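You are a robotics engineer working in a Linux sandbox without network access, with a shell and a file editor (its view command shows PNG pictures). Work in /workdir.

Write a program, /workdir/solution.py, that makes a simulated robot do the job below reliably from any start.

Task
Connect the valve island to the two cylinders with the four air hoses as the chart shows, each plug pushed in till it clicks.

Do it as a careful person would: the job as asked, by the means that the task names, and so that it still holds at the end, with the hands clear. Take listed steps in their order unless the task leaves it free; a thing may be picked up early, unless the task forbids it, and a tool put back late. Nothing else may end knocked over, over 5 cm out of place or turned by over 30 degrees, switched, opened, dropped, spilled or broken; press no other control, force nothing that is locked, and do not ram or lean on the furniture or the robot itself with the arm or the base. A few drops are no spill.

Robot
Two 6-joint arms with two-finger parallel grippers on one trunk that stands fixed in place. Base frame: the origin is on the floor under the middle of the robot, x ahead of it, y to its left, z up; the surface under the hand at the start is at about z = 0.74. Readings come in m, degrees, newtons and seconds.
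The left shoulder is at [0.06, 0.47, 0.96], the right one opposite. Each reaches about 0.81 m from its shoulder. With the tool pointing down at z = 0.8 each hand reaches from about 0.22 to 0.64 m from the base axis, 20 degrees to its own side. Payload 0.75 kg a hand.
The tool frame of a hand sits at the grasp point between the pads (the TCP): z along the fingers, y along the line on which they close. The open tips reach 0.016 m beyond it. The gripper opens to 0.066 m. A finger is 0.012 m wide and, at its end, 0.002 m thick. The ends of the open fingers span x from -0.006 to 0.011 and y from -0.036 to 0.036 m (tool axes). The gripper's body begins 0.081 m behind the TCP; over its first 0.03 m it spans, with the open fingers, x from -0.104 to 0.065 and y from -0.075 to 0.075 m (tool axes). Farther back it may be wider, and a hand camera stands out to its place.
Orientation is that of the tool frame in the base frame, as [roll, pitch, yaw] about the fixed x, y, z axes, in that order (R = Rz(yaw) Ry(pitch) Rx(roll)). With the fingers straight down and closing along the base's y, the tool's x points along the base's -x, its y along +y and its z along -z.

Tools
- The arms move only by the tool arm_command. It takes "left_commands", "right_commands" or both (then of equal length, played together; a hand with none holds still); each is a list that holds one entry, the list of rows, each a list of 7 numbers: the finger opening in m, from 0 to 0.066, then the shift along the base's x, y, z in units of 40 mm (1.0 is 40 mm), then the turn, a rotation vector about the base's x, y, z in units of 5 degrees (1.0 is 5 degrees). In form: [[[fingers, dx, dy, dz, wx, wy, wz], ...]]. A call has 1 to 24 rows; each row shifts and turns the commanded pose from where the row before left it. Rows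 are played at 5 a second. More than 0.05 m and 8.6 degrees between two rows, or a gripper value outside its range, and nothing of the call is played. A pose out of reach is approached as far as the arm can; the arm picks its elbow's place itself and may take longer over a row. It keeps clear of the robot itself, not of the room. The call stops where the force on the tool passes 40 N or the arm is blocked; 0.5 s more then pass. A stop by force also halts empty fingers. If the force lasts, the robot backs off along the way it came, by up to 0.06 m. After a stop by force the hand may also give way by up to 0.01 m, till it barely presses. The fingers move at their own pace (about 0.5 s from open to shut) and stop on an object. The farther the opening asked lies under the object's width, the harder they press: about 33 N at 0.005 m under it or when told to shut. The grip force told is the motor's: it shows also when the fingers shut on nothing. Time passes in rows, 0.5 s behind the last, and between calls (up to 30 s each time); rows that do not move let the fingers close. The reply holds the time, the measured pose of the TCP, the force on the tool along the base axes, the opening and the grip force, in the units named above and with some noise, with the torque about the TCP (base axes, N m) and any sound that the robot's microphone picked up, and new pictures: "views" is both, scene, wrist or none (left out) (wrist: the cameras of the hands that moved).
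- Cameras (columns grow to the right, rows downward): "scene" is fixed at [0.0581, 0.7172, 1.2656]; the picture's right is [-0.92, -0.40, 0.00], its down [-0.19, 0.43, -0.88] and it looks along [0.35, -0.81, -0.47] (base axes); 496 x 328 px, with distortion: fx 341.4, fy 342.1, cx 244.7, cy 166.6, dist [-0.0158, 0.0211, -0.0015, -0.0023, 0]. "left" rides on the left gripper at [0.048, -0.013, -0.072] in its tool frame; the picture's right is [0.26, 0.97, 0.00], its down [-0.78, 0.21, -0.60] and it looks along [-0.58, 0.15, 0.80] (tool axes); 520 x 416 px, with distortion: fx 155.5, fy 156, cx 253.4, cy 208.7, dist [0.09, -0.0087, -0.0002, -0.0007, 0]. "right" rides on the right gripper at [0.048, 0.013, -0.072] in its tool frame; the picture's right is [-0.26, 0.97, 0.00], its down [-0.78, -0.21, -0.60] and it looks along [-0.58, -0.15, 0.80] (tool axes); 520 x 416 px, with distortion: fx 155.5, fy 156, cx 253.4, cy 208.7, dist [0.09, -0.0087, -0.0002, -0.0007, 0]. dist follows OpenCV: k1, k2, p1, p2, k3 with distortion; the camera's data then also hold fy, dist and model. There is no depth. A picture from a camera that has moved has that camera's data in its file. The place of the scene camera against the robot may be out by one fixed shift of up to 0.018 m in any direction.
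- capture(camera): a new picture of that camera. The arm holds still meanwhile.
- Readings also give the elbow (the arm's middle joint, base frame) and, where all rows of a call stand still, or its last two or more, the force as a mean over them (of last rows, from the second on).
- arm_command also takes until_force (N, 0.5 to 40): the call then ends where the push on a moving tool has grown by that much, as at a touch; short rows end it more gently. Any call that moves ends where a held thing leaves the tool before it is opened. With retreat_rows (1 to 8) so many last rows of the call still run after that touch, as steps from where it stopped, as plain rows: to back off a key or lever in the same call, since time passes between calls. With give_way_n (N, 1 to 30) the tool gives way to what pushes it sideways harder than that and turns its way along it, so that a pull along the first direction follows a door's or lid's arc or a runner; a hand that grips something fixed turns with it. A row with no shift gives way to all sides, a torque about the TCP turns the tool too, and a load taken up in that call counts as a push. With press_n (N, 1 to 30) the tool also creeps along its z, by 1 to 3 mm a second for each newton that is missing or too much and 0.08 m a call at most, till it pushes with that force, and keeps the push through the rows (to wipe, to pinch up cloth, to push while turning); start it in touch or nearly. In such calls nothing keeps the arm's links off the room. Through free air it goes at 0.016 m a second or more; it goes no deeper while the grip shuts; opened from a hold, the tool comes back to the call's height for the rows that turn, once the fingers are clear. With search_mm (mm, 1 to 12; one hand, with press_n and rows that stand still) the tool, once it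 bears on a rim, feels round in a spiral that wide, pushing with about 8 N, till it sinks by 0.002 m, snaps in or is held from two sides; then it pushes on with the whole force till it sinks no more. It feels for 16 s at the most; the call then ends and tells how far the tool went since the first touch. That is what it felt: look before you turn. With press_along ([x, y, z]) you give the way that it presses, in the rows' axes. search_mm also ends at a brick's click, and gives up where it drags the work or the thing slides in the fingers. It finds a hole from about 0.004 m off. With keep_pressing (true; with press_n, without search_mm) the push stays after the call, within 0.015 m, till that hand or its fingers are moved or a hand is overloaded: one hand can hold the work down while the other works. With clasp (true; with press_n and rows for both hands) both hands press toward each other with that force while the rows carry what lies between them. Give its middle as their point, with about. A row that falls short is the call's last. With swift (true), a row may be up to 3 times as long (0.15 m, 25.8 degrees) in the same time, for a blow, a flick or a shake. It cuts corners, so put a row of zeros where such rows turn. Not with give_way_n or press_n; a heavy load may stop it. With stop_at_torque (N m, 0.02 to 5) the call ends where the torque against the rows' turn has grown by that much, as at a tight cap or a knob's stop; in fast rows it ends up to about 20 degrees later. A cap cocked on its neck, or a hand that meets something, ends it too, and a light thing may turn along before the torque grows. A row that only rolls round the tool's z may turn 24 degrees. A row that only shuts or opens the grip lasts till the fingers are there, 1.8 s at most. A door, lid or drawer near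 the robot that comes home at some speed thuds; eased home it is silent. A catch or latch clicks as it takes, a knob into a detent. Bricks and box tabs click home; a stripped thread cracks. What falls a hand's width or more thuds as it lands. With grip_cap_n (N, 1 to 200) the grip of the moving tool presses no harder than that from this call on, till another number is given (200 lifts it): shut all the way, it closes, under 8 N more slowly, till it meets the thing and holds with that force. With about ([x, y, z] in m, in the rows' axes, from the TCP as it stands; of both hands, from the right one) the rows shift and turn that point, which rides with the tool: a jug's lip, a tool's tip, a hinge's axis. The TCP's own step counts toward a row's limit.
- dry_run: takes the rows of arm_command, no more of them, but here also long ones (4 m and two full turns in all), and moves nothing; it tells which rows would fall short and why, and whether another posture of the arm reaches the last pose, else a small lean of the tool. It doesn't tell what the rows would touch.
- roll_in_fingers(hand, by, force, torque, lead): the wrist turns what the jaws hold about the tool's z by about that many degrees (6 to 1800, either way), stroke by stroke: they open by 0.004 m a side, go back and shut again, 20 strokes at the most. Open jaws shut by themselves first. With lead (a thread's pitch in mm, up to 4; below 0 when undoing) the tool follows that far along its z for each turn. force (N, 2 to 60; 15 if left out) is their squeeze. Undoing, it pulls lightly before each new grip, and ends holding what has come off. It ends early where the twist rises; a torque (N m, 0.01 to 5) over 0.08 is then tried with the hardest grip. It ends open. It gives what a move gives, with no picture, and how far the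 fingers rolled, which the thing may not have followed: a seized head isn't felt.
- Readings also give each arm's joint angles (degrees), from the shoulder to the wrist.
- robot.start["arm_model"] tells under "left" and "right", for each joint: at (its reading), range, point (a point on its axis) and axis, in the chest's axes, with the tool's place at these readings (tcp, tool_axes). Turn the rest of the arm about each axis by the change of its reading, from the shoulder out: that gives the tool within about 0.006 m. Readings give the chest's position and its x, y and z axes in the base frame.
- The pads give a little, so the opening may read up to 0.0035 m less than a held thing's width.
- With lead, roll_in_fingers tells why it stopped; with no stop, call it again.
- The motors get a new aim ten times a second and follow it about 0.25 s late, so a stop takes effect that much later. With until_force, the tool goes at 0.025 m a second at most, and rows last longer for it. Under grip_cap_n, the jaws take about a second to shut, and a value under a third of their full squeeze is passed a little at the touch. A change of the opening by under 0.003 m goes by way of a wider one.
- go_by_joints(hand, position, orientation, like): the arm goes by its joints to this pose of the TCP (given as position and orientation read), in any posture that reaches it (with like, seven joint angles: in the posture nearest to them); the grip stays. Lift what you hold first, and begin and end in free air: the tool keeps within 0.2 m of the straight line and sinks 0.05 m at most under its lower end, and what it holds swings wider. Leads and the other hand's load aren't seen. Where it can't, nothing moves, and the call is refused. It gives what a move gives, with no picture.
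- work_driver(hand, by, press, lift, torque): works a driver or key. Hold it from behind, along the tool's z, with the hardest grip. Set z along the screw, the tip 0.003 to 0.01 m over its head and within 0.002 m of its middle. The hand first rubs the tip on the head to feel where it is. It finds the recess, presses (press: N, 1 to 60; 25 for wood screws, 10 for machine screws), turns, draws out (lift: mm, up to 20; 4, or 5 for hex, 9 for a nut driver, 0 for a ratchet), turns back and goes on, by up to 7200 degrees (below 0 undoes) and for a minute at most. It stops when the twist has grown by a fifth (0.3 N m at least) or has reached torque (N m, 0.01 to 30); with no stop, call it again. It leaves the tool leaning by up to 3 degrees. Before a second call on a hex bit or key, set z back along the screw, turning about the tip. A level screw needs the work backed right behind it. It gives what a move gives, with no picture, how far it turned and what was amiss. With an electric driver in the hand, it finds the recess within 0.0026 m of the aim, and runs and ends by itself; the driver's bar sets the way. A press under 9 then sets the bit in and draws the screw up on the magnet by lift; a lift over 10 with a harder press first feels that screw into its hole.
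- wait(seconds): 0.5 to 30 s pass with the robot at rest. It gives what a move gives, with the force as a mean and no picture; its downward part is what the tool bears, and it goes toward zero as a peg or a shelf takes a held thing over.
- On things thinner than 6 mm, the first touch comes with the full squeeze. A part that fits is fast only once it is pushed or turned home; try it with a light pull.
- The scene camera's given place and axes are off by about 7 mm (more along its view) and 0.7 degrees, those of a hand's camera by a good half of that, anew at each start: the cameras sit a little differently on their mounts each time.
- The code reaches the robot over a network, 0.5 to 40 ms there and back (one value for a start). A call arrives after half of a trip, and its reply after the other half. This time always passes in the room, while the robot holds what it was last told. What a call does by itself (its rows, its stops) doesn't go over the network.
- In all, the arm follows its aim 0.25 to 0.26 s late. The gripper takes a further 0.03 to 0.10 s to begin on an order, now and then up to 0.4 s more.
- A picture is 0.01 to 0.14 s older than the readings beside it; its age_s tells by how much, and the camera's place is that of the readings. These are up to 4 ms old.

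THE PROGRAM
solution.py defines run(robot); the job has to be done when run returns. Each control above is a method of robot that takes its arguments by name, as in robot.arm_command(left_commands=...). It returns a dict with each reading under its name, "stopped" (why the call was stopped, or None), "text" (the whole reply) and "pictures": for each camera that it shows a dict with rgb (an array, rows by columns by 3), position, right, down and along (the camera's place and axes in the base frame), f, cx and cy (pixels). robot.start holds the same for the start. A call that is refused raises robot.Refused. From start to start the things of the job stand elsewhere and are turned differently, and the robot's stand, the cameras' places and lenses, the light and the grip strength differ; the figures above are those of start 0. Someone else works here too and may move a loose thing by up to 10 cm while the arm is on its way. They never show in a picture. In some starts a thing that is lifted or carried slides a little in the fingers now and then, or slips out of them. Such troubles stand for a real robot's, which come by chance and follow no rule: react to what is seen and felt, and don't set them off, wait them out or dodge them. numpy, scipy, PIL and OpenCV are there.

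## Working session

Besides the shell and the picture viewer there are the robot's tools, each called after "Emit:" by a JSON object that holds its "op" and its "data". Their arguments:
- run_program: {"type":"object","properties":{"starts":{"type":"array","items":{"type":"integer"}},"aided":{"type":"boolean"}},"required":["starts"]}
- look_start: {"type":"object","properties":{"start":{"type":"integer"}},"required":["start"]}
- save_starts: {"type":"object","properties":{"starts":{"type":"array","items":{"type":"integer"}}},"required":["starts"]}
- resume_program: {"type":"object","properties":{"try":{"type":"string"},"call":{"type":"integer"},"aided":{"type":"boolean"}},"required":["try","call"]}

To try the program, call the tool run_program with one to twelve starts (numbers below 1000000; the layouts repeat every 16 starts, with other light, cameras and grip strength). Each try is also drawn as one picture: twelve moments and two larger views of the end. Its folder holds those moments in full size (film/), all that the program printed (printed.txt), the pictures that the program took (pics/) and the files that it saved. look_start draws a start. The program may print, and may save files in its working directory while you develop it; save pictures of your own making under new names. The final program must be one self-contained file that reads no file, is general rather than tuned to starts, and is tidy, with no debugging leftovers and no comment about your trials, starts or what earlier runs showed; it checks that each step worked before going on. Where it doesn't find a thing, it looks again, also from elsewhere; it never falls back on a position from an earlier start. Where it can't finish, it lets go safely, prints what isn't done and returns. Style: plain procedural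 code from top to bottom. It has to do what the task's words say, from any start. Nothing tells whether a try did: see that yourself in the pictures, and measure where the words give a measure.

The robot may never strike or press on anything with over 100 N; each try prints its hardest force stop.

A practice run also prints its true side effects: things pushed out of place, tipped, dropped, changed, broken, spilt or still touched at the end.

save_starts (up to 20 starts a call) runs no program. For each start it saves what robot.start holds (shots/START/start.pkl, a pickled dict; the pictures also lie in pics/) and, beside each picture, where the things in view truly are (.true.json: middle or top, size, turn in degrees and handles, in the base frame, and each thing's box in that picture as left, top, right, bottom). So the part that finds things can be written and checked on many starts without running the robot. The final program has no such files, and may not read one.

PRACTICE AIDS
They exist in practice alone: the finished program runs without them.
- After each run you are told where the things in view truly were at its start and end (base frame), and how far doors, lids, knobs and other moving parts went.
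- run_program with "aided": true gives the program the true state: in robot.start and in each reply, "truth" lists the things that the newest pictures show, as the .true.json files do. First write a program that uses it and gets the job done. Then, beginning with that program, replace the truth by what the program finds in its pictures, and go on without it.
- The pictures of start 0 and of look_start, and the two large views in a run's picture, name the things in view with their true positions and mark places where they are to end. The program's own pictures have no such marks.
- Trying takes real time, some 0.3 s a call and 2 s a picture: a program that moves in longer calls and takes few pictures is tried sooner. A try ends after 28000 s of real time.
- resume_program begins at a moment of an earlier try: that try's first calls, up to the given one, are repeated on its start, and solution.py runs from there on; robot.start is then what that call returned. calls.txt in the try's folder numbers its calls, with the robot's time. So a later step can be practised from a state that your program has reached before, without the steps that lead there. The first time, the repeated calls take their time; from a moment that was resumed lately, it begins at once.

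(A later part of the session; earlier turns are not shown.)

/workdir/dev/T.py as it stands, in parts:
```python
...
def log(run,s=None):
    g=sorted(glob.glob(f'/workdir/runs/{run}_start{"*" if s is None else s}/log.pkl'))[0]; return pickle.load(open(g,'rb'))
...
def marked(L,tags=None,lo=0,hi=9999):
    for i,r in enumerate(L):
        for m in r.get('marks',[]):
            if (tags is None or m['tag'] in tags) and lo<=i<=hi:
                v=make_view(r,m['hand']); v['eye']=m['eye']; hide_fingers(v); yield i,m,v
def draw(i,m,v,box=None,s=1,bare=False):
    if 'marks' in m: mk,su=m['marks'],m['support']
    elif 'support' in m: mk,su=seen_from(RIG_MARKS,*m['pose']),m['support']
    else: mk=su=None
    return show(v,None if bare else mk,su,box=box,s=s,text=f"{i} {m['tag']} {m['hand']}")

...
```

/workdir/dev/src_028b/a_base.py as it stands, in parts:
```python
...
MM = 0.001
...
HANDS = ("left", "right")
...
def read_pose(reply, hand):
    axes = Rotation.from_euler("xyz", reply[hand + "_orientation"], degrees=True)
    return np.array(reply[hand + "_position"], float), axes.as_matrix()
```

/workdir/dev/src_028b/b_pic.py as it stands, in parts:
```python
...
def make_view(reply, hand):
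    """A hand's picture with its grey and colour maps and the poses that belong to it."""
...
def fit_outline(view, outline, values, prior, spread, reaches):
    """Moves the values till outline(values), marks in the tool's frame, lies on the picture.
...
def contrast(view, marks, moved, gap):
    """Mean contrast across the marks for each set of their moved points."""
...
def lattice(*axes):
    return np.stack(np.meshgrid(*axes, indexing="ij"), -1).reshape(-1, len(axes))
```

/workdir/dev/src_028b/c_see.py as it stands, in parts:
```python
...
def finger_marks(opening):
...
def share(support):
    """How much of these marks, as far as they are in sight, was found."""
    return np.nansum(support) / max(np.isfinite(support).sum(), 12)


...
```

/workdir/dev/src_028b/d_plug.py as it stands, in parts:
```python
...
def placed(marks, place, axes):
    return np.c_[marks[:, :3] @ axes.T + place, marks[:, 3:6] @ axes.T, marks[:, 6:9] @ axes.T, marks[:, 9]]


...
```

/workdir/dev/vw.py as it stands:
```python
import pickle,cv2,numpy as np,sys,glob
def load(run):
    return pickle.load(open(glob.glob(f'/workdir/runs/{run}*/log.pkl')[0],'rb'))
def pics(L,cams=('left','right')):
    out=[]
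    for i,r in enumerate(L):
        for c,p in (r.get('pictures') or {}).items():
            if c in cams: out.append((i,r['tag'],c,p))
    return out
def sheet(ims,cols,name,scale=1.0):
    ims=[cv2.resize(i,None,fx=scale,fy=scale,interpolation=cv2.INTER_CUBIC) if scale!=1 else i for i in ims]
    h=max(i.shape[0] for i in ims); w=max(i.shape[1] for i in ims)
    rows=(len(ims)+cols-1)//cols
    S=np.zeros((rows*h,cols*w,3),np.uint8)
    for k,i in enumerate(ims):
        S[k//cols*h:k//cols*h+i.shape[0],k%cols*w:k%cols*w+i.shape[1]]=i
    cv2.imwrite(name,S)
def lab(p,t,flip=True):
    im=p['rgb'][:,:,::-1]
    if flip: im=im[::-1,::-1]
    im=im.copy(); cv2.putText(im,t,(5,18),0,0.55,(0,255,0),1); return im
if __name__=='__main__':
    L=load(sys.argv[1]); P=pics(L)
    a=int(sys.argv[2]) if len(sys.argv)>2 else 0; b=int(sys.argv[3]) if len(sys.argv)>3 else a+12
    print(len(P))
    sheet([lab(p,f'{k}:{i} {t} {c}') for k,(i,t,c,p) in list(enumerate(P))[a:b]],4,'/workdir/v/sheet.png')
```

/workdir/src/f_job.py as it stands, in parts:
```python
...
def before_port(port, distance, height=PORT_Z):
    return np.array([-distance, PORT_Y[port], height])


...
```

View /workdir/v/a.png

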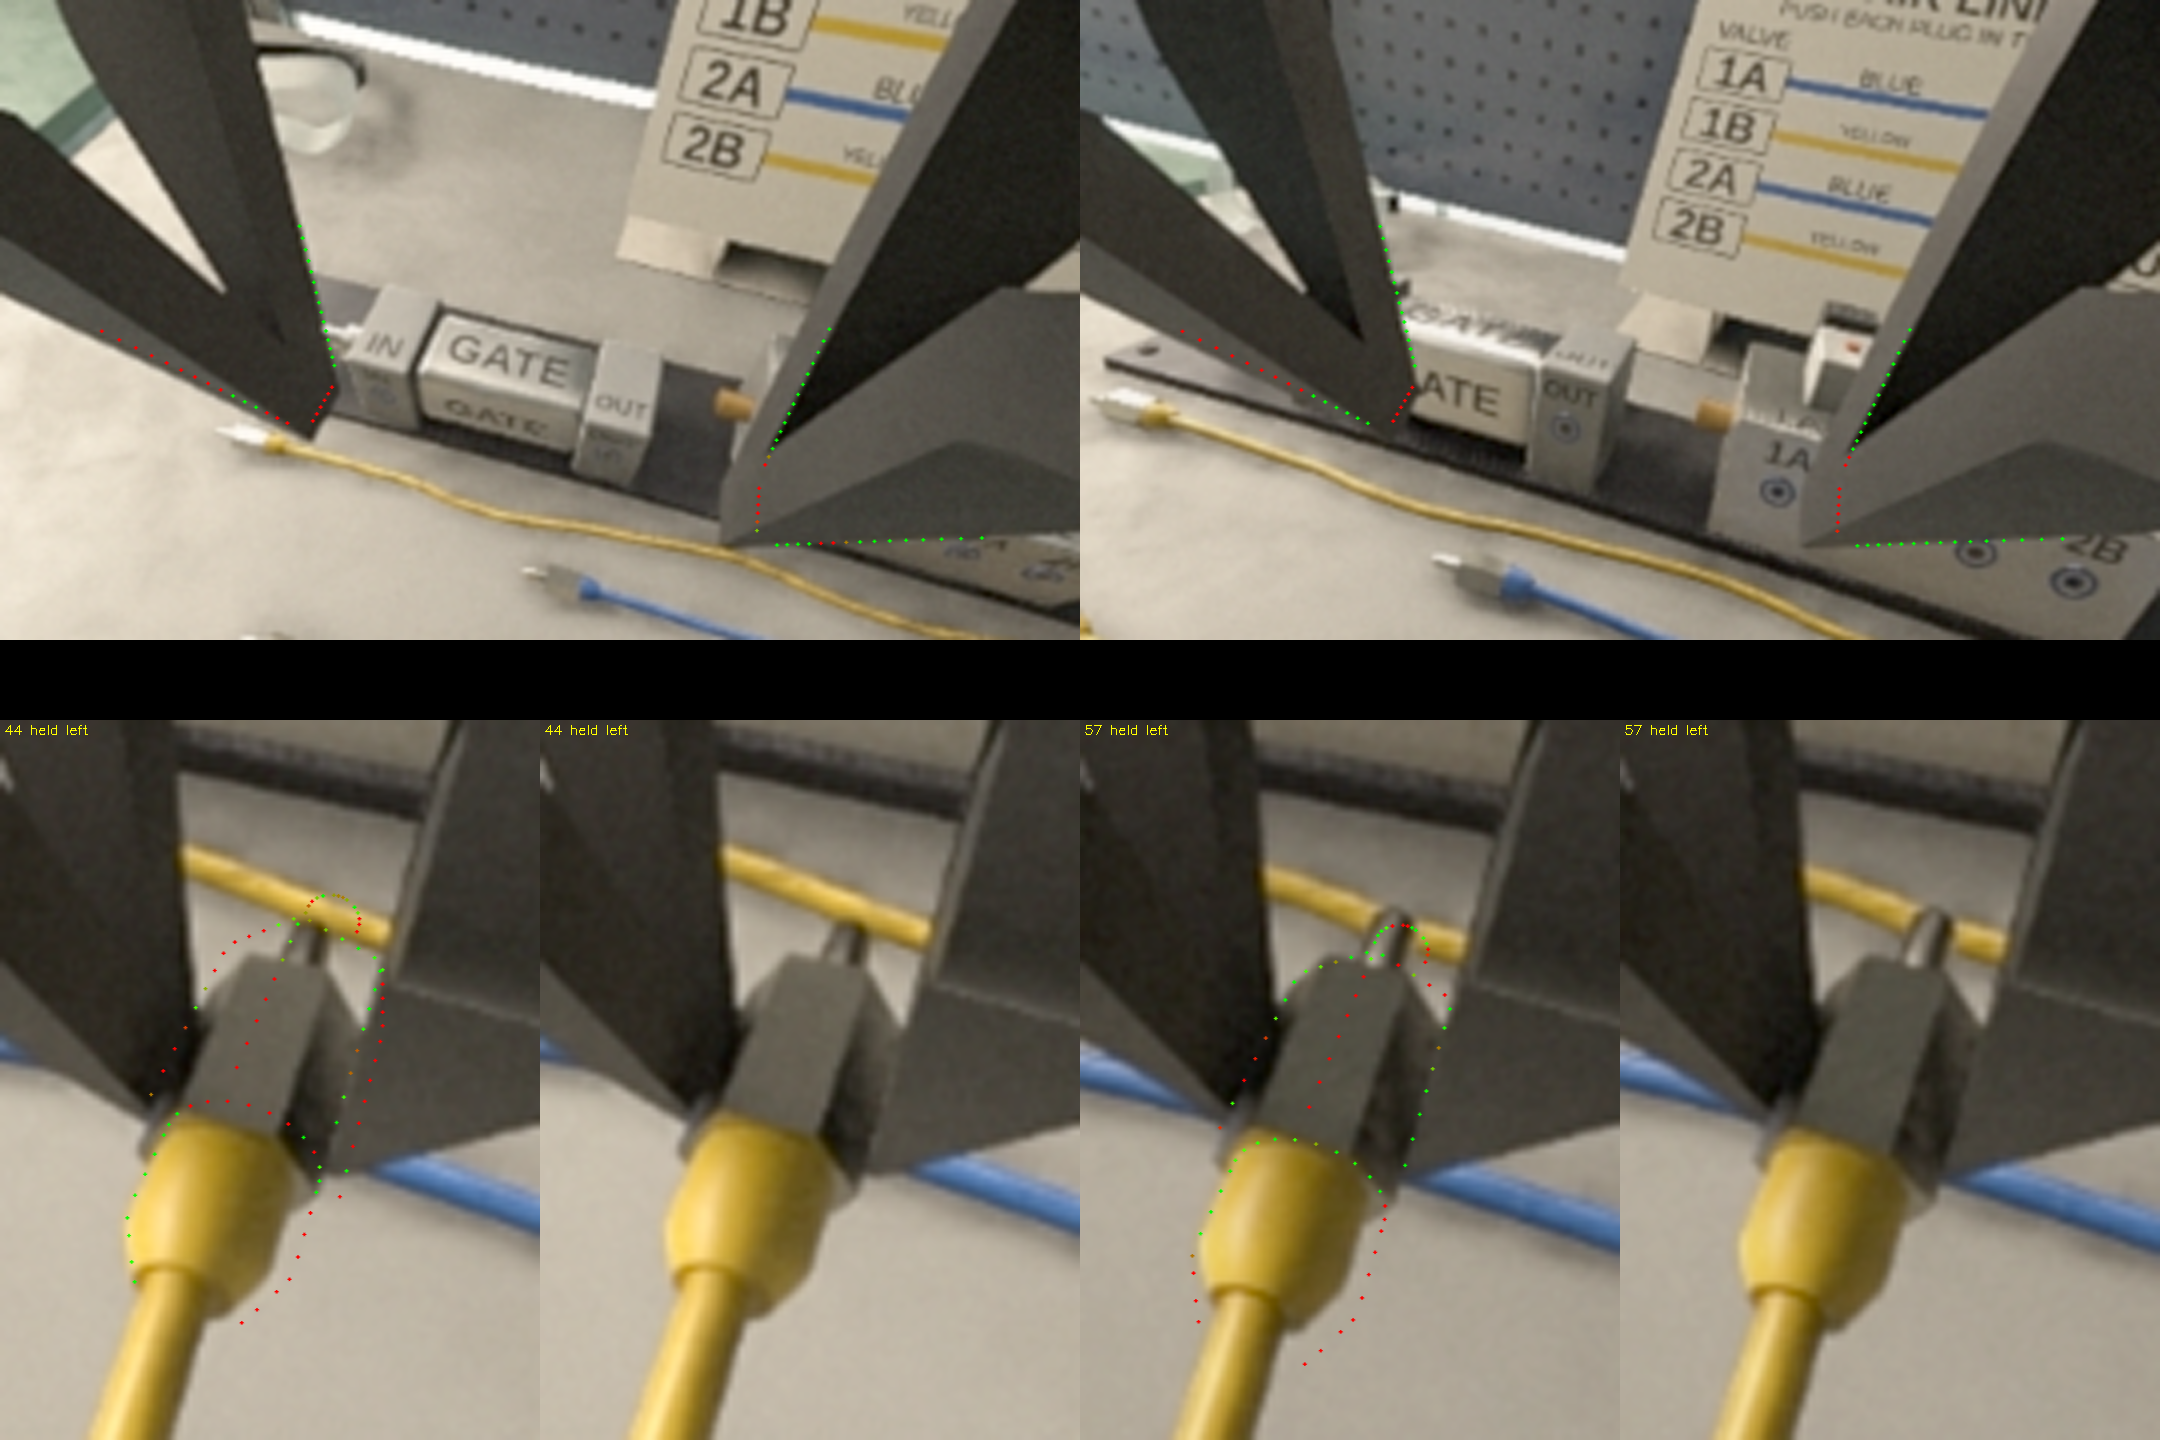

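```bash
cd /workdir/dev; cat > mk_fing.py <<'E'
from T import *
D={}
for f in sorted(glob.glob('/workdir/runs/02[3-9]_start*/log.pkl')):
    s=int(f.split('start')[1].split('/')[0])
    if s in D: continue
    L=pickle.load(open(f,'rb')); D[s]={}
    for h in HANDS:
        out=[]
        for i,r in enumerate(L):
            if h in (r.get('pictures') or {}) and abs(r[h+'_grip_width']-0.066)<0.0005 and len(out)<7:
                rr={k:v for k,v in r.items() if k.startswith(h)}; rr['pictures']={h:r['pictures'][h]}; out.append(rr)
        D[s][h]=out
    del L
pickle.dump(D,open('fing.pkl','wb')); print(sorted(D))
E
python mk_fing.py; cat > t66.py <<'E'
from T import *
D=pickle.load(open('fing.pkl','rb')); np.set_printoptions(precision=1,suppress=True,sign=' ')
def loc(views,how):
    view = dict(views[0], grey=how([v["grey"] for v in views], axis=0))
    marks = finger_marks(view["opening"])
    shifts = lattice(*[np.arange(-20, 21, 2) * MM] * 3)
    shift = shifts[contrast(view, marks, marks[:, :3] - shifts[:, None], 2).argmax()]
    shift, su = fit_outline(view, lambda s: placed(marks, -s, np.eye(3)), shift, np.zeros(3), np.full(3, 6 * MM), (4, 2, 1.5))
    return shift/MM, share(su)
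if __name__=='__main__':
  for s in sorted(D):
    for h in HANDS:
        vs=[make_view(r,h) for r in D[s][h]]
        ref,sr=loc(vs,np.max)
        row=[loc(vs[:2],np.mean),loc(vs[:2],np.max),loc(vs[:3],np.max),loc(vs,np.mean)]
        print(s,h[0],len(vs),ref,'%.2f'%sr,' | '.join('%4.1f %.2f'%(np.linalg.norm(a-ref),b) for a,b in row))
E
python t66.py
```

```text
[0, 2, 4, 5, 8, 9, 13, 15, 17, 19, 22, 23, 24, 26, 27, 28, 30, 31, 32, 35, 39, 40, 41, 42, 44, 45, 46, 47, 48, 56, 58, 60, 61, 62, 63, 64, 72, 76, 77, 78]
0 l 7 [-2.   2.8  7.1] 0.91  0.0 0.90 |  0.0 0.91 |  0.0 0.91 |  0.1 0.91
0 r 7 [-1.   1.6 -5.4] 0.87  0.0 0.90 |  0.0 0.91 |  0.0 0.87 |  0.0 0.87
2 l 7 [-1.5  2.4 -0. ] 0.78  0.1 0.78 |  0.1 0.78 |  0.1 0.78 |  0.0 0.78
2 r 7 [-4.1  0.3  4.4] 0.83  0.1 0.82 |  0.2 0.83 |  0.1 0.84 |  0.0 0.84
4 l 7 [ 1.4  2.7 -3.3] 0.91  0.1 0.91 |  0.3 0.93 |  0.3 0.92 |  0.1 0.90
4 r 7 [ 1.5 -1.6  0.3] 0.88  0.3 0.87 |  0.1 0.87 |  0.2 0.85 |  0.1 0.86
5 l 7 [ 7.9 -0.5 -1.7] 0.85  0.3 0.86 |  0.2 0.86 |  0.0 0.86 |  0.3 0.85
5 r 6 [ 1.7  6.4 -1.8] 0.86  0.2 0.84 |  0.1 0.85 |  0.0 0.86 |  0.1 0.86
8 l 7 [ 1.4  1.7  1.1] 0.89  0.1 0.87 |  0.0 0.88 |  0.0 0.90 |  0.1 0.89
8 r 7 [ 1.1 -4.  -0.9] 0.84  0.8 0.82 |  0.6 0.82 |  0.1 0.83 |  0.1 0.84
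9 l 7 [-6.5 -0.2  1.7] 0.76  0.4 0.77 |  0.4 0.77 |  0.3 0.79 |  0.2 0.78
9 r 7 [ 7.3  2.7 -7.4] 0.87  0.3 0.88 |  0.1 0.89 |  0.2 0.89 |  0.2 0.88
13 l 7 [-4.3 -1.5  4.5] 0.87  0.0 0.86 |  0.0 0.85 |  0.0 0.87 |  0.1 0.87
13 r 7 [-5.3  3.6 -0.8] 0.86  0.2 0.84 |  0.1 0.86 |  0.1 0.87 |  0.0 0.86
15 l 7 [-4.4 -1.9  3.4] 0.87  0.0 0.86 |  0.0 0.86 |  0.0 0.87 |  0.1 0.87
15 r 7 [ 0.6 -1.6  4.1] 0.88  0.2 0.89 |  0.3 0.89 |  0.0 0.88 |  0.0 0.88
17 l 7 [-0.5  0.8 -5.3] 0.86  0.2 0.87 |  0.1 0.87 |  0.1 0.86 |  0.2 0.86
17 r 7 [-0.5  4.5 -2.2] 0.86  0.4 0.85 |  0.3 0.86 |  0.1 0.86 |  0.2 0.87
19 l 7 [-4.4  3.2  5. ] 0.88  0.0 0.88 |  0.2 0.90 |  0.1 0.89 |  0.1 0.88
19 r 7 [  4.8   3.6 -10. ] 0.88  0.0 0.84 |  0.1 0.87 |  0.2 0.88 |  0.3 0.87
22 l 7 [-1.1  0.1 -2.5] 0.90  0.1 0.88 |  0.0 0.87 |  0.1 0.89 |  0.0 0.91
22 r 7 [-4.7  3.8  0.9] 0.82  0.1 0.82 |  0.1 0.81 |  0.0 0.81 |  0.0 0.83
23 l 7 [-1.6 -1.6  6.2] 0.85  0.2 0.83 |  0.2 0.84 |  0.2 0.83 |  0.2 0.84
23 r 7 [-0.1 -5.4 -7.5] 0.85  0.2 0.82 |  0.0 0.83 |  0.0 0.84 |  0.1 0.84
24 l 7 [-6.6 -4.3  0.1] 0.83  0.0 0.83 |  0.1 0.83 |  0.1 0.84 |  0.0 0.84
24 r 7 [ 0.7 -4.  -5.2] 0.84  0.1 0.82 |  0.1 0.82 |  0.0 0.83 |  0.0 0.84
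26 l 7 [-1.6  0.7 -1.9] 0.90  0.1 0.89 |  0.0 0.89 |  0.0 0.90 |  0.1 0.89
26 r 7 [ 1.4 -1.5 -2.5] 0.90  0.1 0.88 |  0.1 0.89 |  0.0 0.90 |  0.0 0.90
27 l 7 [ 2.7 -1.  -0.9] 0.81  0.1 0.80 |  0.0 0.80 |  0.1 0.80 |  0.2 0.81
27 r 7 [-1.3 -2.5  1.6] 0.79  0.0 0.78 |  0.0 0.78 |  0.0 0.78 |  0.1 0.79
28 l 7 [-0.9  2.6  0.1] 0.88  0.1 0.85 |  0.2 0.85 |  0.1 0.89 |  0.3 0.90
28 r 7 [-4.8 -3.1  2. ] 0.81  0.2 0.85 |  0.2 0.82 |  0.1 0.83 |  0.1 0.84
30 l 7 [-3.   4.   2.4] 0.90  0.1 0.87 |  0.0 0.88 |  0.0 0.89 |  0.1 0.90
30 r 7 [ 0.7  1.1 -1.6] 0.88  0.0 0.88 |  0.0 0.88 |  0.0 0.89 |  0.0 0.89
31 l 7 [ 0.8 -5.4 -3.6] 0.87  0.0 0.85 |  0.0 0.87 |  0.0 0.87 |  0.0 0.86
31 r 7 [-3.6  0.6 -0.7] 0.86  0.0 0.85 |  0.1 0.85 |  0.1 0.86 |  0.1 0.87
32 l 7 [ 3.7 -4.8 -5.5] 0.85  0.2 0.74 |  0.2 0.74 |  0.1 0.87 |  0.0 0.84
32 r 7 [-1.4 -2.2  7.6] 0.89  0.3 0.87 |  0.0 0.87 |  0.0 0.89 |  0.2 0.90
35 l 7 [-0.  -0.6 -4. ] 0.84  0.0 0.84 |  0.1 0.85 |  0.0 0.84 |  0.1 0.84
35 r 7 [-0.5 -2.2 -5.8] 0.86  0.2 0.83 |  0.2 0.85 |  0.0 0.86 |  0.0 0.87
39 l 7 [-1.8 -1.1  0. ] 0.87  0.4 0.86 |  0.6 0.85 |  0.4 0.85 |  0.4 0.87
39 r 7 [ 2.6  2.  -2.3] 0.89  0.2 0.88 |  0.1 0.89 |  0.0 0.89 |  0.0 0.89
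40 l 7 [ 4.7  2.4 -5.7] 0.89  0.2 0.90 |  0.2 0.91 |  0.2 0.91 |  0.3 0.90
40 r 7 [-1.4 -1.7 -4.5] 0.83  0.1 0.80 |  0.4 0.81 |  0.2 0.83 |  0.1 0.83
41 l 7 [-0.1 -2.2 -5.4] 0.88  0.1 0.86 |  0.0 0.87 |  0.0 0.87 |  0.1 0.87
41 r 7 [ 2.   0.2 -7.4] 0.88  0.2 0.89 |  0.0 0.89 |  0.0 0.89 |  0.1 0.88
42 l 7 [-0.1 -0.9  2.6] 0.90  0.0 0.80 |  0.1 0.81 |  0.1 0.81 |  0.2 0.87
42 r 7 [-5.5 -2.3  1. ] 0.91  0.2 0.80 |  0.2 0.85 |  0.0 0.89 |  0.1 0.87
44 l 7 [-3.3  3.3 -2. ] 0.92  0.2 0.92 |  0.1 0.92 |  0.2 0.92 |  0.5 0.92
44 r 7 [ 1.1 -0.6 -1.8] 0.89  0.2 0.85 |  0.1 0.85 |  0.0 0.89 |  0.0 0.88
45 l 7 [-3.6 -4.1  9.1] 0.85  0.1 0.84 |  0.0 0.85 |  0.0 0.85 |  0.0 0.87
45 r 7 [-3.3 -1.5  0.3] 0.87  0.0 0.86 |  0.2 0.87 |  0.0 0.87 |  0.0 0.87
46 l 7 [-2.6 -2.8  0.4] 0.84  0.1 0.80 |  0.0 0.83 |  0.0 0.85 |  0.2 0.85
46 r 7 [ 3.7 -3.5  0.1] 0.87  0.2 0.82 |  0.0 0.82 |  0.0 0.83 |  0.2 0.81
47 l 7 [ 3.3 -4.7 -1.8] 0.82  0.1 0.81 |  0.0 0.82 |  0.0 0.82 |  0.0 0.83
47 r 7 [-2.3 -1.7 -0.4] 0.85  0.0 0.82 |  0.2 0.81 |  0.0 0.84 |  0.0 0.85
48 l 7 [ 2.7 -3.   3.1] 0.87  0.1 0.85 |  0.1 0.85 |  0.2 0.86 |  0.2 0.87
48 r 7 [-1.5 -0.4 -2.8] 0.86  0.0 0.85 |  0.0 0.86 |  0.0 0.85 |  0.0 0.85
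56 l 7 [-6.8  3.6  2.7] 0.90  0.2 0.91 |  0.1 0.89 |  0.1 0.90 |  0.1 0.91
56 r 7 [ 0.2 -1.8  3.7] 0.78  0.1 0.78 |  0.1 0.77 |  0.1 0.77 |  0.3 0.78
58 l 7 [-2.8 -3.2 -4.1] 0.88  9.9 0.54 |  9.9 0.56 |  9.9 0.54 |  9.7 0.56
58 r 7 [-4.1  1.9 -4.4] 0.87  0.3 0.76 |  0.1 0.81 |  0.1 0.83 |  0.0 0.83
60 l 4 [-3.6 -3.  -1.9] 0.79  0.2 0.79 |  0.1 0.78 |  0.0 0.79 |  0.2 0.79
60 r 4 [ 6.1  0.9 -3.7] 0.90  0.0 0.89 |  0.0 0.89 |  0.0 0.90 |  0.2 0.90
61 l 7 [-2.1 -1.6  2.7] 0.87  0.0 0.86 |  0.1 0.89 |  0.0 0.88 |  0.0 0.88
61 r 7 [ 1.8  1.9 -1.9] 0.89  0.0 0.87 |  0.4 0.87 |  0.1 0.87 |  0.1 0.88
62 l 7 [-1.7  0.6 -1.5] 0.91  0.2 0.91 |  0.2 0.92 |  0.1 0.90 |  0.0 0.91
62 r 7 [-4.2  2.3 -2.5] 0.86  0.0 0.84 |  0.0 0.85 |  0.0 0.86 |  0.1 0.87
63 l 4 [ 6.   2.6 -5.7] 0.90  0.1 0.91 |  0.0 0.92 |  0.0 0.90 |  0.1 0.91
63 r 6 [-4.1 -1.7  6.2] 0.89  0.2 0.84 |  0.1 0.85 |  0.0 0.88 |  0.1 0.89
64 l 7 [ 0.8 -0.1 -5. ] 0.89  0.0 0.88 |  0.1 0.90 |  0.0 0.89 |  0.1 0.88
64 r 7 [ 1.3  1.9 -4.6] 0.83  0.2 0.83 |  0.1 0.82 |  0.0 0.83 |  0.1 0.84
72 l 7 [-1.9  5.6  3.3] 0.84  0.3 0.83 |  0.2 0.81 |  0.1 0.81 |  0.1 0.84
72 r 7 [-2.8  0.3  1.9] 0.83  0.2 0.83 |  0.0 0.83 |  0.1 0.84 |  0.2 0.84
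76 l 7 [-2.9  1.2  1.4] 0.89  0.2 0.87 |  0.2 0.87 |  0.0 0.89 |  0.1 0.89
76 r 7 [-0.2  1.5 -2. ] 0.84  0.2 0.83 |  0.4 0.81 |  0.3 0.83 |  0.1 0.83
77 l 7 [-0.1  2.9 -1. ] 0.66  0.9 0.68 |  0.8 0.68 |  1.1 0.69 |  0.3 0.68
77 r 7 [ 1.7 -3.6 -5.4] 0.91  0.1 0.90 |  0.1 0.90 |  0.0 0.91 |  0.1 0.91
78 l 7 [ 1.2  0.9 -1.3] 0.88  0.3 0.89 |  0.1 0.88 |  0.1 0.89 |  0.4 0.89
78 r 7 [-6.1  0.6 -0.5] 0.83  0.6 0.82 |  0.5 0.83 |  0.1 0.84 |  0.1 0.84
```

```bash
cd /workdir/dev; cat > t67.py <<'E'
from t66 import *
import time
def loc2(views,how,n):
    view = dict(views[0], grey=how([v["grey"] for v in views], axis=0))
    marks = finger_marks(view["opening"])
    shifts = lattice(*[np.arange(-14, 15, 2) * MM] * 3)
    c=contrast(view, marks, marks[:, :3] - shifts[:, None], 2)
    fits=[fit_outline(view, lambda s: placed(marks, -s, np.eye(3)), shift, np.zeros(3), np.full(3, 6 * MM), (4, 2, 1.5)) for shift in shifts[np.argsort(-c)[:n]]]
    k=int(np.argmax([share(f[1]) for f in fits])); good=[i for i,f in enumerate(fits) if np.linalg.norm(f[0]-fits[k][0])<1e-3]
    return fits[k][0]/MM, share(fits[k][1]), good[0], len(good)
for s in sorted(D):
    for h in HANDS:
        vs=[make_view(r,h) for r in D[s][h]]
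        ref,sr=loc(vs,np.max); t=time.time()
        row=[loc2(vs[:2],np.mean,40),loc2(vs[:2],np.max,40),loc2(vs[:1],np.max,40),loc2(vs[1:2],np.max,40)]
        if s in(58,77) or max(np.linalg.norm(a[0]-ref) for a in row)>0.8 or max(a[2] for a in row)>2: print(s,h[0],ref,'%.2f'%sr,' | '.join('%4.1f %.2f first %d n %d'%(np.linalg.norm(a-ref),b,c,d) for a,b,c,d in row),'%.1f s'%(time.time()-t))
E
python t67.py
```

```text
2 r [-4.1  0.3  4.4] 0.83  0.8 0.84 first 0 n 18 |  0.9 0.85 first 0 n 20 |  0.3 0.78 first 0 n 20 |  1.1 0.56 first 1 n 4 0.5 s
4 r [ 1.5 -1.6  0.3] 0.88  0.2 0.88 first 0 n 18 |  0.6 0.88 first 0 n 20 |  0.2 0.84 first 0 n 14 |  1.1 0.82 first 0 n 19 0.5 s
5 r [ 1.7  6.4 -1.8] 0.86  0.6 0.85 first 0 n 22 |  0.1 0.85 first 0 n 23 |  0.5 0.81 first 0 n 21 |  1.7 0.63 first 0 n 13 0.4 s
8 r [ 1.1 -4.  -0.9] 0.84  1.1 0.84 first 0 n 16 |  1.1 0.83 first 0 n 14 |  0.9 0.79 first 0 n 15 |  2.0 0.65 first 0 n 8 0.5 s
9 r [ 7.3  2.7 -7.4] 0.87  0.3 0.89 first 0 n 24 |  0.1 0.89 first 0 n 24 |  0.5 0.89 first 0 n 23 |  0.7 0.67 first 6 n 7 0.4 s
15 r [ 0.6 -1.6  4.1] 0.88  0.4 0.89 first 0 n 29 |  0.5 0.89 first 0 n 31 |  0.2 0.85 first 0 n 25 |  0.9 0.85 first 0 n 24 0.4 s
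19 r [  4.8   3.6 -10. ] 0.88  0.1 0.86 first 0 n 10 |  0.5 0.88 first 0 n 10 |  0.5 0.82 first 0 n 9 | 21.5 0.52 first 1 n 3 0.4 s
23 l [-1.6 -1.6  6.2] 0.85  0.2 0.83 first 0 n 23 |  0.2 0.84 first 0 n 21 |  1.0 0.82 first 0 n 18 |  0.3 0.79 first 0 n 17 0.4 s
23 r [-0.1 -5.4 -7.5] 0.85  0.7 0.86 first 0 n 20 |  0.6 0.86 first 0 n 22 |  0.4 0.86 first 0 n 23 | 19.3 0.55 first 0 n 3 0.5 s
26 r [ 1.4 -1.5 -2.5] 0.90  0.0 0.89 first 0 n 20 |  0.1 0.89 first 0 n 24 |  0.1 0.82 first 0 n 20 |  1.0 0.76 first 1 n 11 0.4 s
27 r [-1.3 -2.5  1.6] 0.79  0.4 0.79 first 0 n 22 |  0.4 0.79 first 0 n 21 |  0.4 0.76 first 0 n 18 |  0.8 0.79 first 0 n 15 0.4 s
30 l [-3.   4.   2.4] 0.90  0.4 0.88 first 0 n 22 |  0.3 0.89 first 0 n 26 |  0.9 0.83 first 0 n 13 |  0.4 0.86 first 0 n 21 0.4 s
30 r [ 0.7  1.1 -1.6] 0.88  0.4 0.89 first 0 n 26 |  0.3 0.89 first 0 n 29 |  0.8 0.64 first 1 n 15 |  0.5 0.88 first 0 n 28 0.4 s
31 r [-3.6  0.6 -0.7] 0.86  0.5 0.87 first 0 n 23 |  0.7 0.87 first 0 n 23 |  0.8 0.84 first 0 n 16 |  0.4 0.82 first 0 n 19 0.4 s
32 l [ 3.7 -4.8 -5.5] 0.85  0.2 0.74 first 0 n 17 |  0.2 0.75 first 0 n 17 |  1.2 0.67 first 10 n 8 |  0.7 0.73 first 0 n 13 0.5 s
35 l [-0.  -0.6 -4. ] 0.84  0.2 0.85 first 0 n 23 |  1.0 0.86 first 0 n 23 |  0.0 0.83 first 0 n 24 |  1.1 0.72 first 0 n 13 0.4 s
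39 l [-1.8 -1.1  0. ] 0.87  0.3 0.87 first 0 n 24 |  0.3 0.87 first 0 n 21 |  0.3 0.86 first 0 n 26 |  1.0 0.85 first 0 n 21 0.4 s
40 r [-1.4 -1.7 -4.5] 0.83  0.7 0.81 first 0 n 24 |  0.7 0.82 first 0 n 23 |  0.4 0.79 first 0 n 20 |  1.1 0.56 first 9 n 4 0.4 s
41 r [ 2.   0.2 -7.4] 0.88  0.2 0.89 first 0 n 24 |  0.0 0.90 first 0 n 24 |  0.3 0.89 first 0 n 22 | 21.6 0.66 first 1 n 6 0.5 s
42 r [-5.5 -2.3  1. ] 0.91  0.3 0.83 first 0 n 23 |  0.3 0.87 first 0 n 23 |  0.3 0.78 first 0 n 25 |  0.9 0.67 first 1 n 13 0.5 s
44 r [ 1.1 -0.6 -1.8] 0.89  0.4 0.86 first 0 n 26 |  0.2 0.86 first 0 n 27 |  1.2 0.67 first 0 n 16 |  0.5 0.85 first 0 n 27 0.4 s
45 l [-3.6 -4.1  9.1] 0.85  0.0 0.85 first 0 n 18 |  0.1 0.85 first 0 n 17 |  0.0 0.85 first 0 n 14 |  1.4 0.69 first 0 n 8 0.4 s
47 l [ 3.3 -4.7 -1.8] 0.82  0.4 0.82 first 0 n 20 |  1.1 0.84 first 1 n 16 |  0.3 0.80 first 0 n 19 |  1.0 0.75 first 2 n 9 0.5 s
47 r [-2.3 -1.7 -0.4] 0.85  0.5 0.84 first 0 n 20 |  1.1 0.83 first 11 n 8 |  0.4 0.80 first 0 n 16 |  0.7 0.83 first 0 n 23 0.5 s
58 l [-2.8 -3.2 -4.1] 0.88  1.5 0.80 first 2 n 10 |  1.0 0.86 first 1 n 15 |  1.2 0.80 first 1 n 17 |  0.4 0.68 first 6 n 6 0.4 s
58 r [-4.1  1.9 -4.4] 0.87  0.3 0.76 first 0 n 22 |  0.3 0.82 first 0 n 24 |  0.2 0.78 first 0 n 21 | 21.8 0.65 first 0 n 1 0.4 s
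61 l [-2.1 -1.6  2.7] 0.87  0.3 0.87 first 0 n 24 |  0.3 0.89 first 0 n 29 |  0.3 0.88 first 0 n 24 |  1.4 0.71 first 0 n 5 0.5 s
61 r [ 1.8  1.9 -1.9] 0.89  0.5 0.87 first 0 n 22 |  0.6 0.88 first 0 n 24 |  0.4 0.88 first 0 n 28 |  0.8 0.75 first 0 n 13 0.4 s
64 l [ 0.8 -0.1 -5. ] 0.89  0.4 0.89 first 0 n 21 |  0.2 0.91 first 0 n 23 |  0.5 0.86 first 0 n 23 |  1.3 0.73 first 0 n 19 0.5 s
64 r [ 1.3  1.9 -4.6] 0.83  1.1 0.84 first 0 n 17 |  1.0 0.83 first 0 n 17 |  0.3 0.76 first 0 n 18 |  0.6 0.82 first 0 n 15 0.4 s
72 l [-1.9  5.6  3.3] 0.84  0.4 0.84 first 0 n 17 |  0.3 0.84 first 0 n 18 |  1.1 0.83 first 0 n 13 |  0.5 0.83 first 0 n 13 0.4 s
72 r [-2.8  0.3  1.9] 0.83  0.9 0.84 first 1 n 8 |  0.3 0.85 first 0 n 26 |  0.8 0.81 first 3 n 9 |  1.6 0.61 first 1 n 7 0.4 s
76 r [-0.2  1.5 -2. ] 0.84  0.1 0.83 first 0 n 29 |  0.3 0.82 first 0 n 27 |  1.5 0.78 first 0 n 11 |  0.8 0.81 first 0 n 24 0.4 s
77 l [-0.1  2.9 -1. ] 0.66  0.8 0.69 first 0 n 16 |  0.9 0.71 first 0 n 14 |  0.9 0.71 first 0 n 12 |  8.7 0.64 first 0 n 8 0.4 s
77 r [ 1.7 -3.6 -5.4] 0.91  0.1 0.91 first 0 n 24 |  0.0 0.91 first 0 n 26 |  0.1 0.89 first 0 n 27 |  0.3 0.69 first 0 n 11 0.4 s
78 l [ 1.2  0.9 -1.3] 0.88  0.5 0.89 first 0 n 29 |  0.1 0.89 first 0 n 28 |  0.9 0.81 first 0 n 24 |  0.4 0.87 first 0 n 29 0.4 s
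78 r [-6.1  0.6 -0.5] 0.83  0.9 0.84 first 0 n 23 |  1.0 0.83 first 0 n 19 |  1.2 0.71 first 0 n 10 |  0.5 0.81 first 0 n 19 0.4 s
```

```bash
cd /workdir; grep -n -E "try|held|seen|FAILED|RESULT|push|grasped|take|down" runs/029_start72/trace.txt | awk -F'[][]' '$2>=455' | cut -c1-170 | head -120
```

```text
369:[455]    push 5 [ 3.8 -0.1  0.3] F[-12  -4   2] 0.0163 False
370:[456]    push 8 [6.8 0.2 0.4] F[-10  -1  -1] 0.0163 False
371:[457]    push 12 [8.1 0.  0.3] F[-18  -2   2] 0.0163 False
372:[458]    push 15 [10.9  0.5  0.5] F[-19  -2   0] 0.0163 False
373:[459]    push 18 [13.8  0.3  0.3] F[-31  -5   1] 0.0163 True
375:[461] RESULT PUSHER IN
381:[470] left take yellow [-179.5  387.3    7.4] 74.5 lean -4 room [30. 30.] berth -0.15 0.387
389:[479]   down [ 2.9 -0.9 -0.6] F[-3 -2  7] seen z 4.8 dip 4
390:[480]   grasped [-1.   0.  11.3] off [ 3.8 -0.7 -0.7] 0.0167
391:[483] left held [-2.2  0.4 11.4] tilt 14.1 yaw -0.7 roll -4 boot 0.85 metal 0.76 tip 1.49 w 16.3 reach 16.4
392:[483]  try GATE IN 0 -0.3 error [0. 0. 0.] roll -0
397:[487]   seen [-7.8 -0.6 -0.9] TRUE [435.1  25.5   5.6] yaw -85 pitch 11
402:[492]    push 5 [ 0.2  0.1 -0.5] F[-5 -2 -7] 0.0144 False
403:[493]    push 8 [ 0.4  0.  -0.7] F[-6 -2  2] 0.0144 False
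404:[496] left held [-2.8  0.3  9.9] tilt 4.1 yaw -0.5 roll 30 boot 0.89 metal 0.80 tip 1.63 w 14.4 reach 8.58
405:[496] FAILED the plug sat badly in the fingers
417:[521] left take yellow [-147.5  387.     7.2] 76.9 lean 0 room [30. 30.] berth -0.15 0.387
425:[530]   down [ 1.9 -0.8  0.3] F[-1  1  1] seen z 5.4 dip 3
426:[531]   grasped [-2.2  0.  10.6] off [ 0.9 -1.2  0.5] 0.0144
427:[534] left held [-3.1  0.1  9.4] tilt 17.5 yaw -3.2 roll 32 boot 0.72 metal 0.37 tip 0.60 w 14.4 reach 19.6
428:[534]  try GATE IN 0 -0.3 error [0. 0. 0.] roll -0
433:[538]   seen [-8.   0.1 -0.5] TRUE [415.2  34.2   6.3] yaw 225 pitch 8
438:[543]    push 5 [ 1.5  0.3 -1.2] F[-11   1   2] 0.0144 False
439:[544]    push 8 [ 1.5  0.4 -0.9] F[-13  -1  -6] 0.0144 False
440:[547] left held [-3.   0.4  8.4] tilt 16.5 yaw -1.8 roll 34 boot 0.80 metal 0.31 tip 0.57 w 14.4 reach 18.3
441:[547] FAILED the plug sat badly in the fingers
452:[571] left take yellow [-145.2  388.1    7.1] 76.5 lean 0 room [30. 30.] berth -0.15 0.388
460:[580]   down [ 0.7 -0.4 -0.5] F[-1  2  0] seen z 6.1 dip 3
461:[581]   grasped [-2.2 -0.  10.5] off [-0.7 -0.8 -0.7] 0.0144
462:[584] left held [-6.9  0.8 11. ] tilt 8.8 yaw 0.7 roll 30 boot 0.52 metal 0.58 tip 1.66 w 14.4 reach 16.6
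463:[584]  try GATE IN 0 -0.3 error [0. 0. 0.] roll -0
468:[588]   seen [-8.2  0.  -1.2] TRUE [406.8  59.    2.7] yaw 158 pitch -3
473:[593]    push 5 [4.3 0.9 0.7] F[-11   0   4] 0.0144 False
474:[594]    push 8 [4.4 1.1 0.3] F[-18   2   2] 0.0144 False
475:[595]    push 12 [4.9 1.5 0.3] F[-22   1   3] 0.0144 False
476:[598] left held [-9.6  0.4 14. ] tilt 7.0 yaw 2.7 roll 27 boot 0.35 metal 0.63 tip 1.64 w 14.4 reach 18.1
477:[598] FAILED the plug sat badly in the fingers
492:[626] left take yellow [-148.4  378.    10.8] 77.3 lean 0 room [30. 30.] berth -0.15 0.378
499:[634]   down [ 0.9 -0.6  1.1] F[ 0  1 -1] seen z 4.1 dip 4
500:[635]   grasped [-1.2  0.  10.3] off [0.5 0.  1.1] 0.0144
501:[638] left held [-1.1  0.4  9. ] tilt 13.6 yaw -0.1 roll 35 boot 0.61 metal 0.69 tip 1.67 w 14.4 reach 14.3
502:[638]  try GATE IN 0 -0.3 error [0. 0. 0.] roll -0
507:[642]   seen [-7.  -0.4 -0.6] TRUE [455.3  43.2   2.4] yaw -14 pitch 1
512:[647]    push 5 [ 3.  -0.2 -0.6] F[-12   0   3] 0.0144 False
513:[648]    push 8 [ 3.1 -0.1 -0.9] F[-18   1   2] 0.0144 False
514:[649]    push 12 [ 3.3  0.  -0.6] F[-16  -1  -7] 0.0144 False
515:[652] left held [0.6 0.2 7.2] tilt 12.2 yaw 0.1 roll 33 boot 0.78 metal 0.70 tip 1.54 w 14.4 reach 11.2
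516:[652]  try GATE IN 0 0.5 error [ 4.1  0.3 -3. ] roll -0
521:[656]   seen [-3.7 -0.1 -3.4] TRUE [456.3  37.3  -1.2] yaw -32 pitch 2
526:[661]    push 5 [ 2.  -0.2 -1. ] F[-13   1   1] 0.0144 False
527:[662]    push 8 [4.2 0.  0.5] F[ -9  -1 -10] 0.0144 False
528:[663]    push 12 [ 6.1 -0.3  0.5] F[-20   2  -1] 0.0144 False
529:[664]    push 15 [ 7.4 -0.1  0.4] F[-26   2   3] 0.0144 False
530:[665]    push 18 [9.5 0.1 0.2] F[-31   2   4] 0.0144 False
532:[666]    push 20 [ 9.4 -0.3 -0.1] F[-4  1  7] 0.0144 False
537:[675]    push 12 [ 8.6 -0.6 -0.3] F[-20   2   2] 0.0118 False
538:[676]    push 15 [10.2 -0.3  0.1] F[-23   1   4] 0.011 True
540:[678] RESULT GATE IN
```

```bash
cd /workdir/dev; python - <<'E'
from T import *
L=log('029',72); ims=[]
for i,m,v in marked(L,['held','rig'],480,660):
    if m['tag']=='held' and i in (483,534,584,638,652): ims.append(np.hstack([draw(i,m,v,(215,150,305,290),4),draw(i,m,v,(215,150,305,290),4,True)]))
    if m['tag']=='rig' and i in (487,538,588,642,656):
        ims.append(draw(i,m,v,(170,150,350,290),4))
        r=L[i]; p=read_pose(r,'left')[0]; t=min([t for t in r['truth'] if t['name']=='hose plug'],key=lambda t:np.linalg.norm(t['centre']-p))
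        pl,ax=m['fit']; mid,fr=m['plug']['pose']
        print(i,'true',(np.array(t['centre'])-[0.465,0.38,0.788])/MM,'seen',(pl+ax@mid-before_port('GATE IN',0))/MM,{k:t[k] for k in t if k not in('centre','box','name')})
sheet(ims,2,'/workdir/v/a.png')
E
```

```text
487 true [-32.  -1.   1.] seen [-31.84  -0.51  -0.91] {'size': [0.018, 0.016, 0.048], 'yaw': -175.0, 'tilt': 101, 'foot_top_z': [0.776, 0.803]}
538 true [-33.   1.   3.] seen [-32.02   0.    -0.67] {'size': [0.018, 0.016, 0.048], 'yaw': 135.0, 'tilt': 98, 'foot_top_z': [0.778, 0.805]}
588 true [-36.   0.   4.] seen [-32.22  -0.09  -1.14] {'size': [0.018, 0.016, 0.048], 'yaw': 68.0, 'tilt': 87, 'foot_top_z': [0.781, 0.803]}
642 true [-33.  -1.   2.] seen [-30.99  -0.42  -0.46] {'size': [0.018, 0.016, 0.048], 'yaw': -104.0, 'tilt': 91, 'foot_top_z': [0.78, 0.8]}
656 true [-29.   0.  -2.] seen [-8.99 -0.4  -1.83] {'size': [0.018, 0.016, 0.048], 'yaw': -122.0, 'tilt': 92, 'foot_top_z': [0.776, 0.796]}
```

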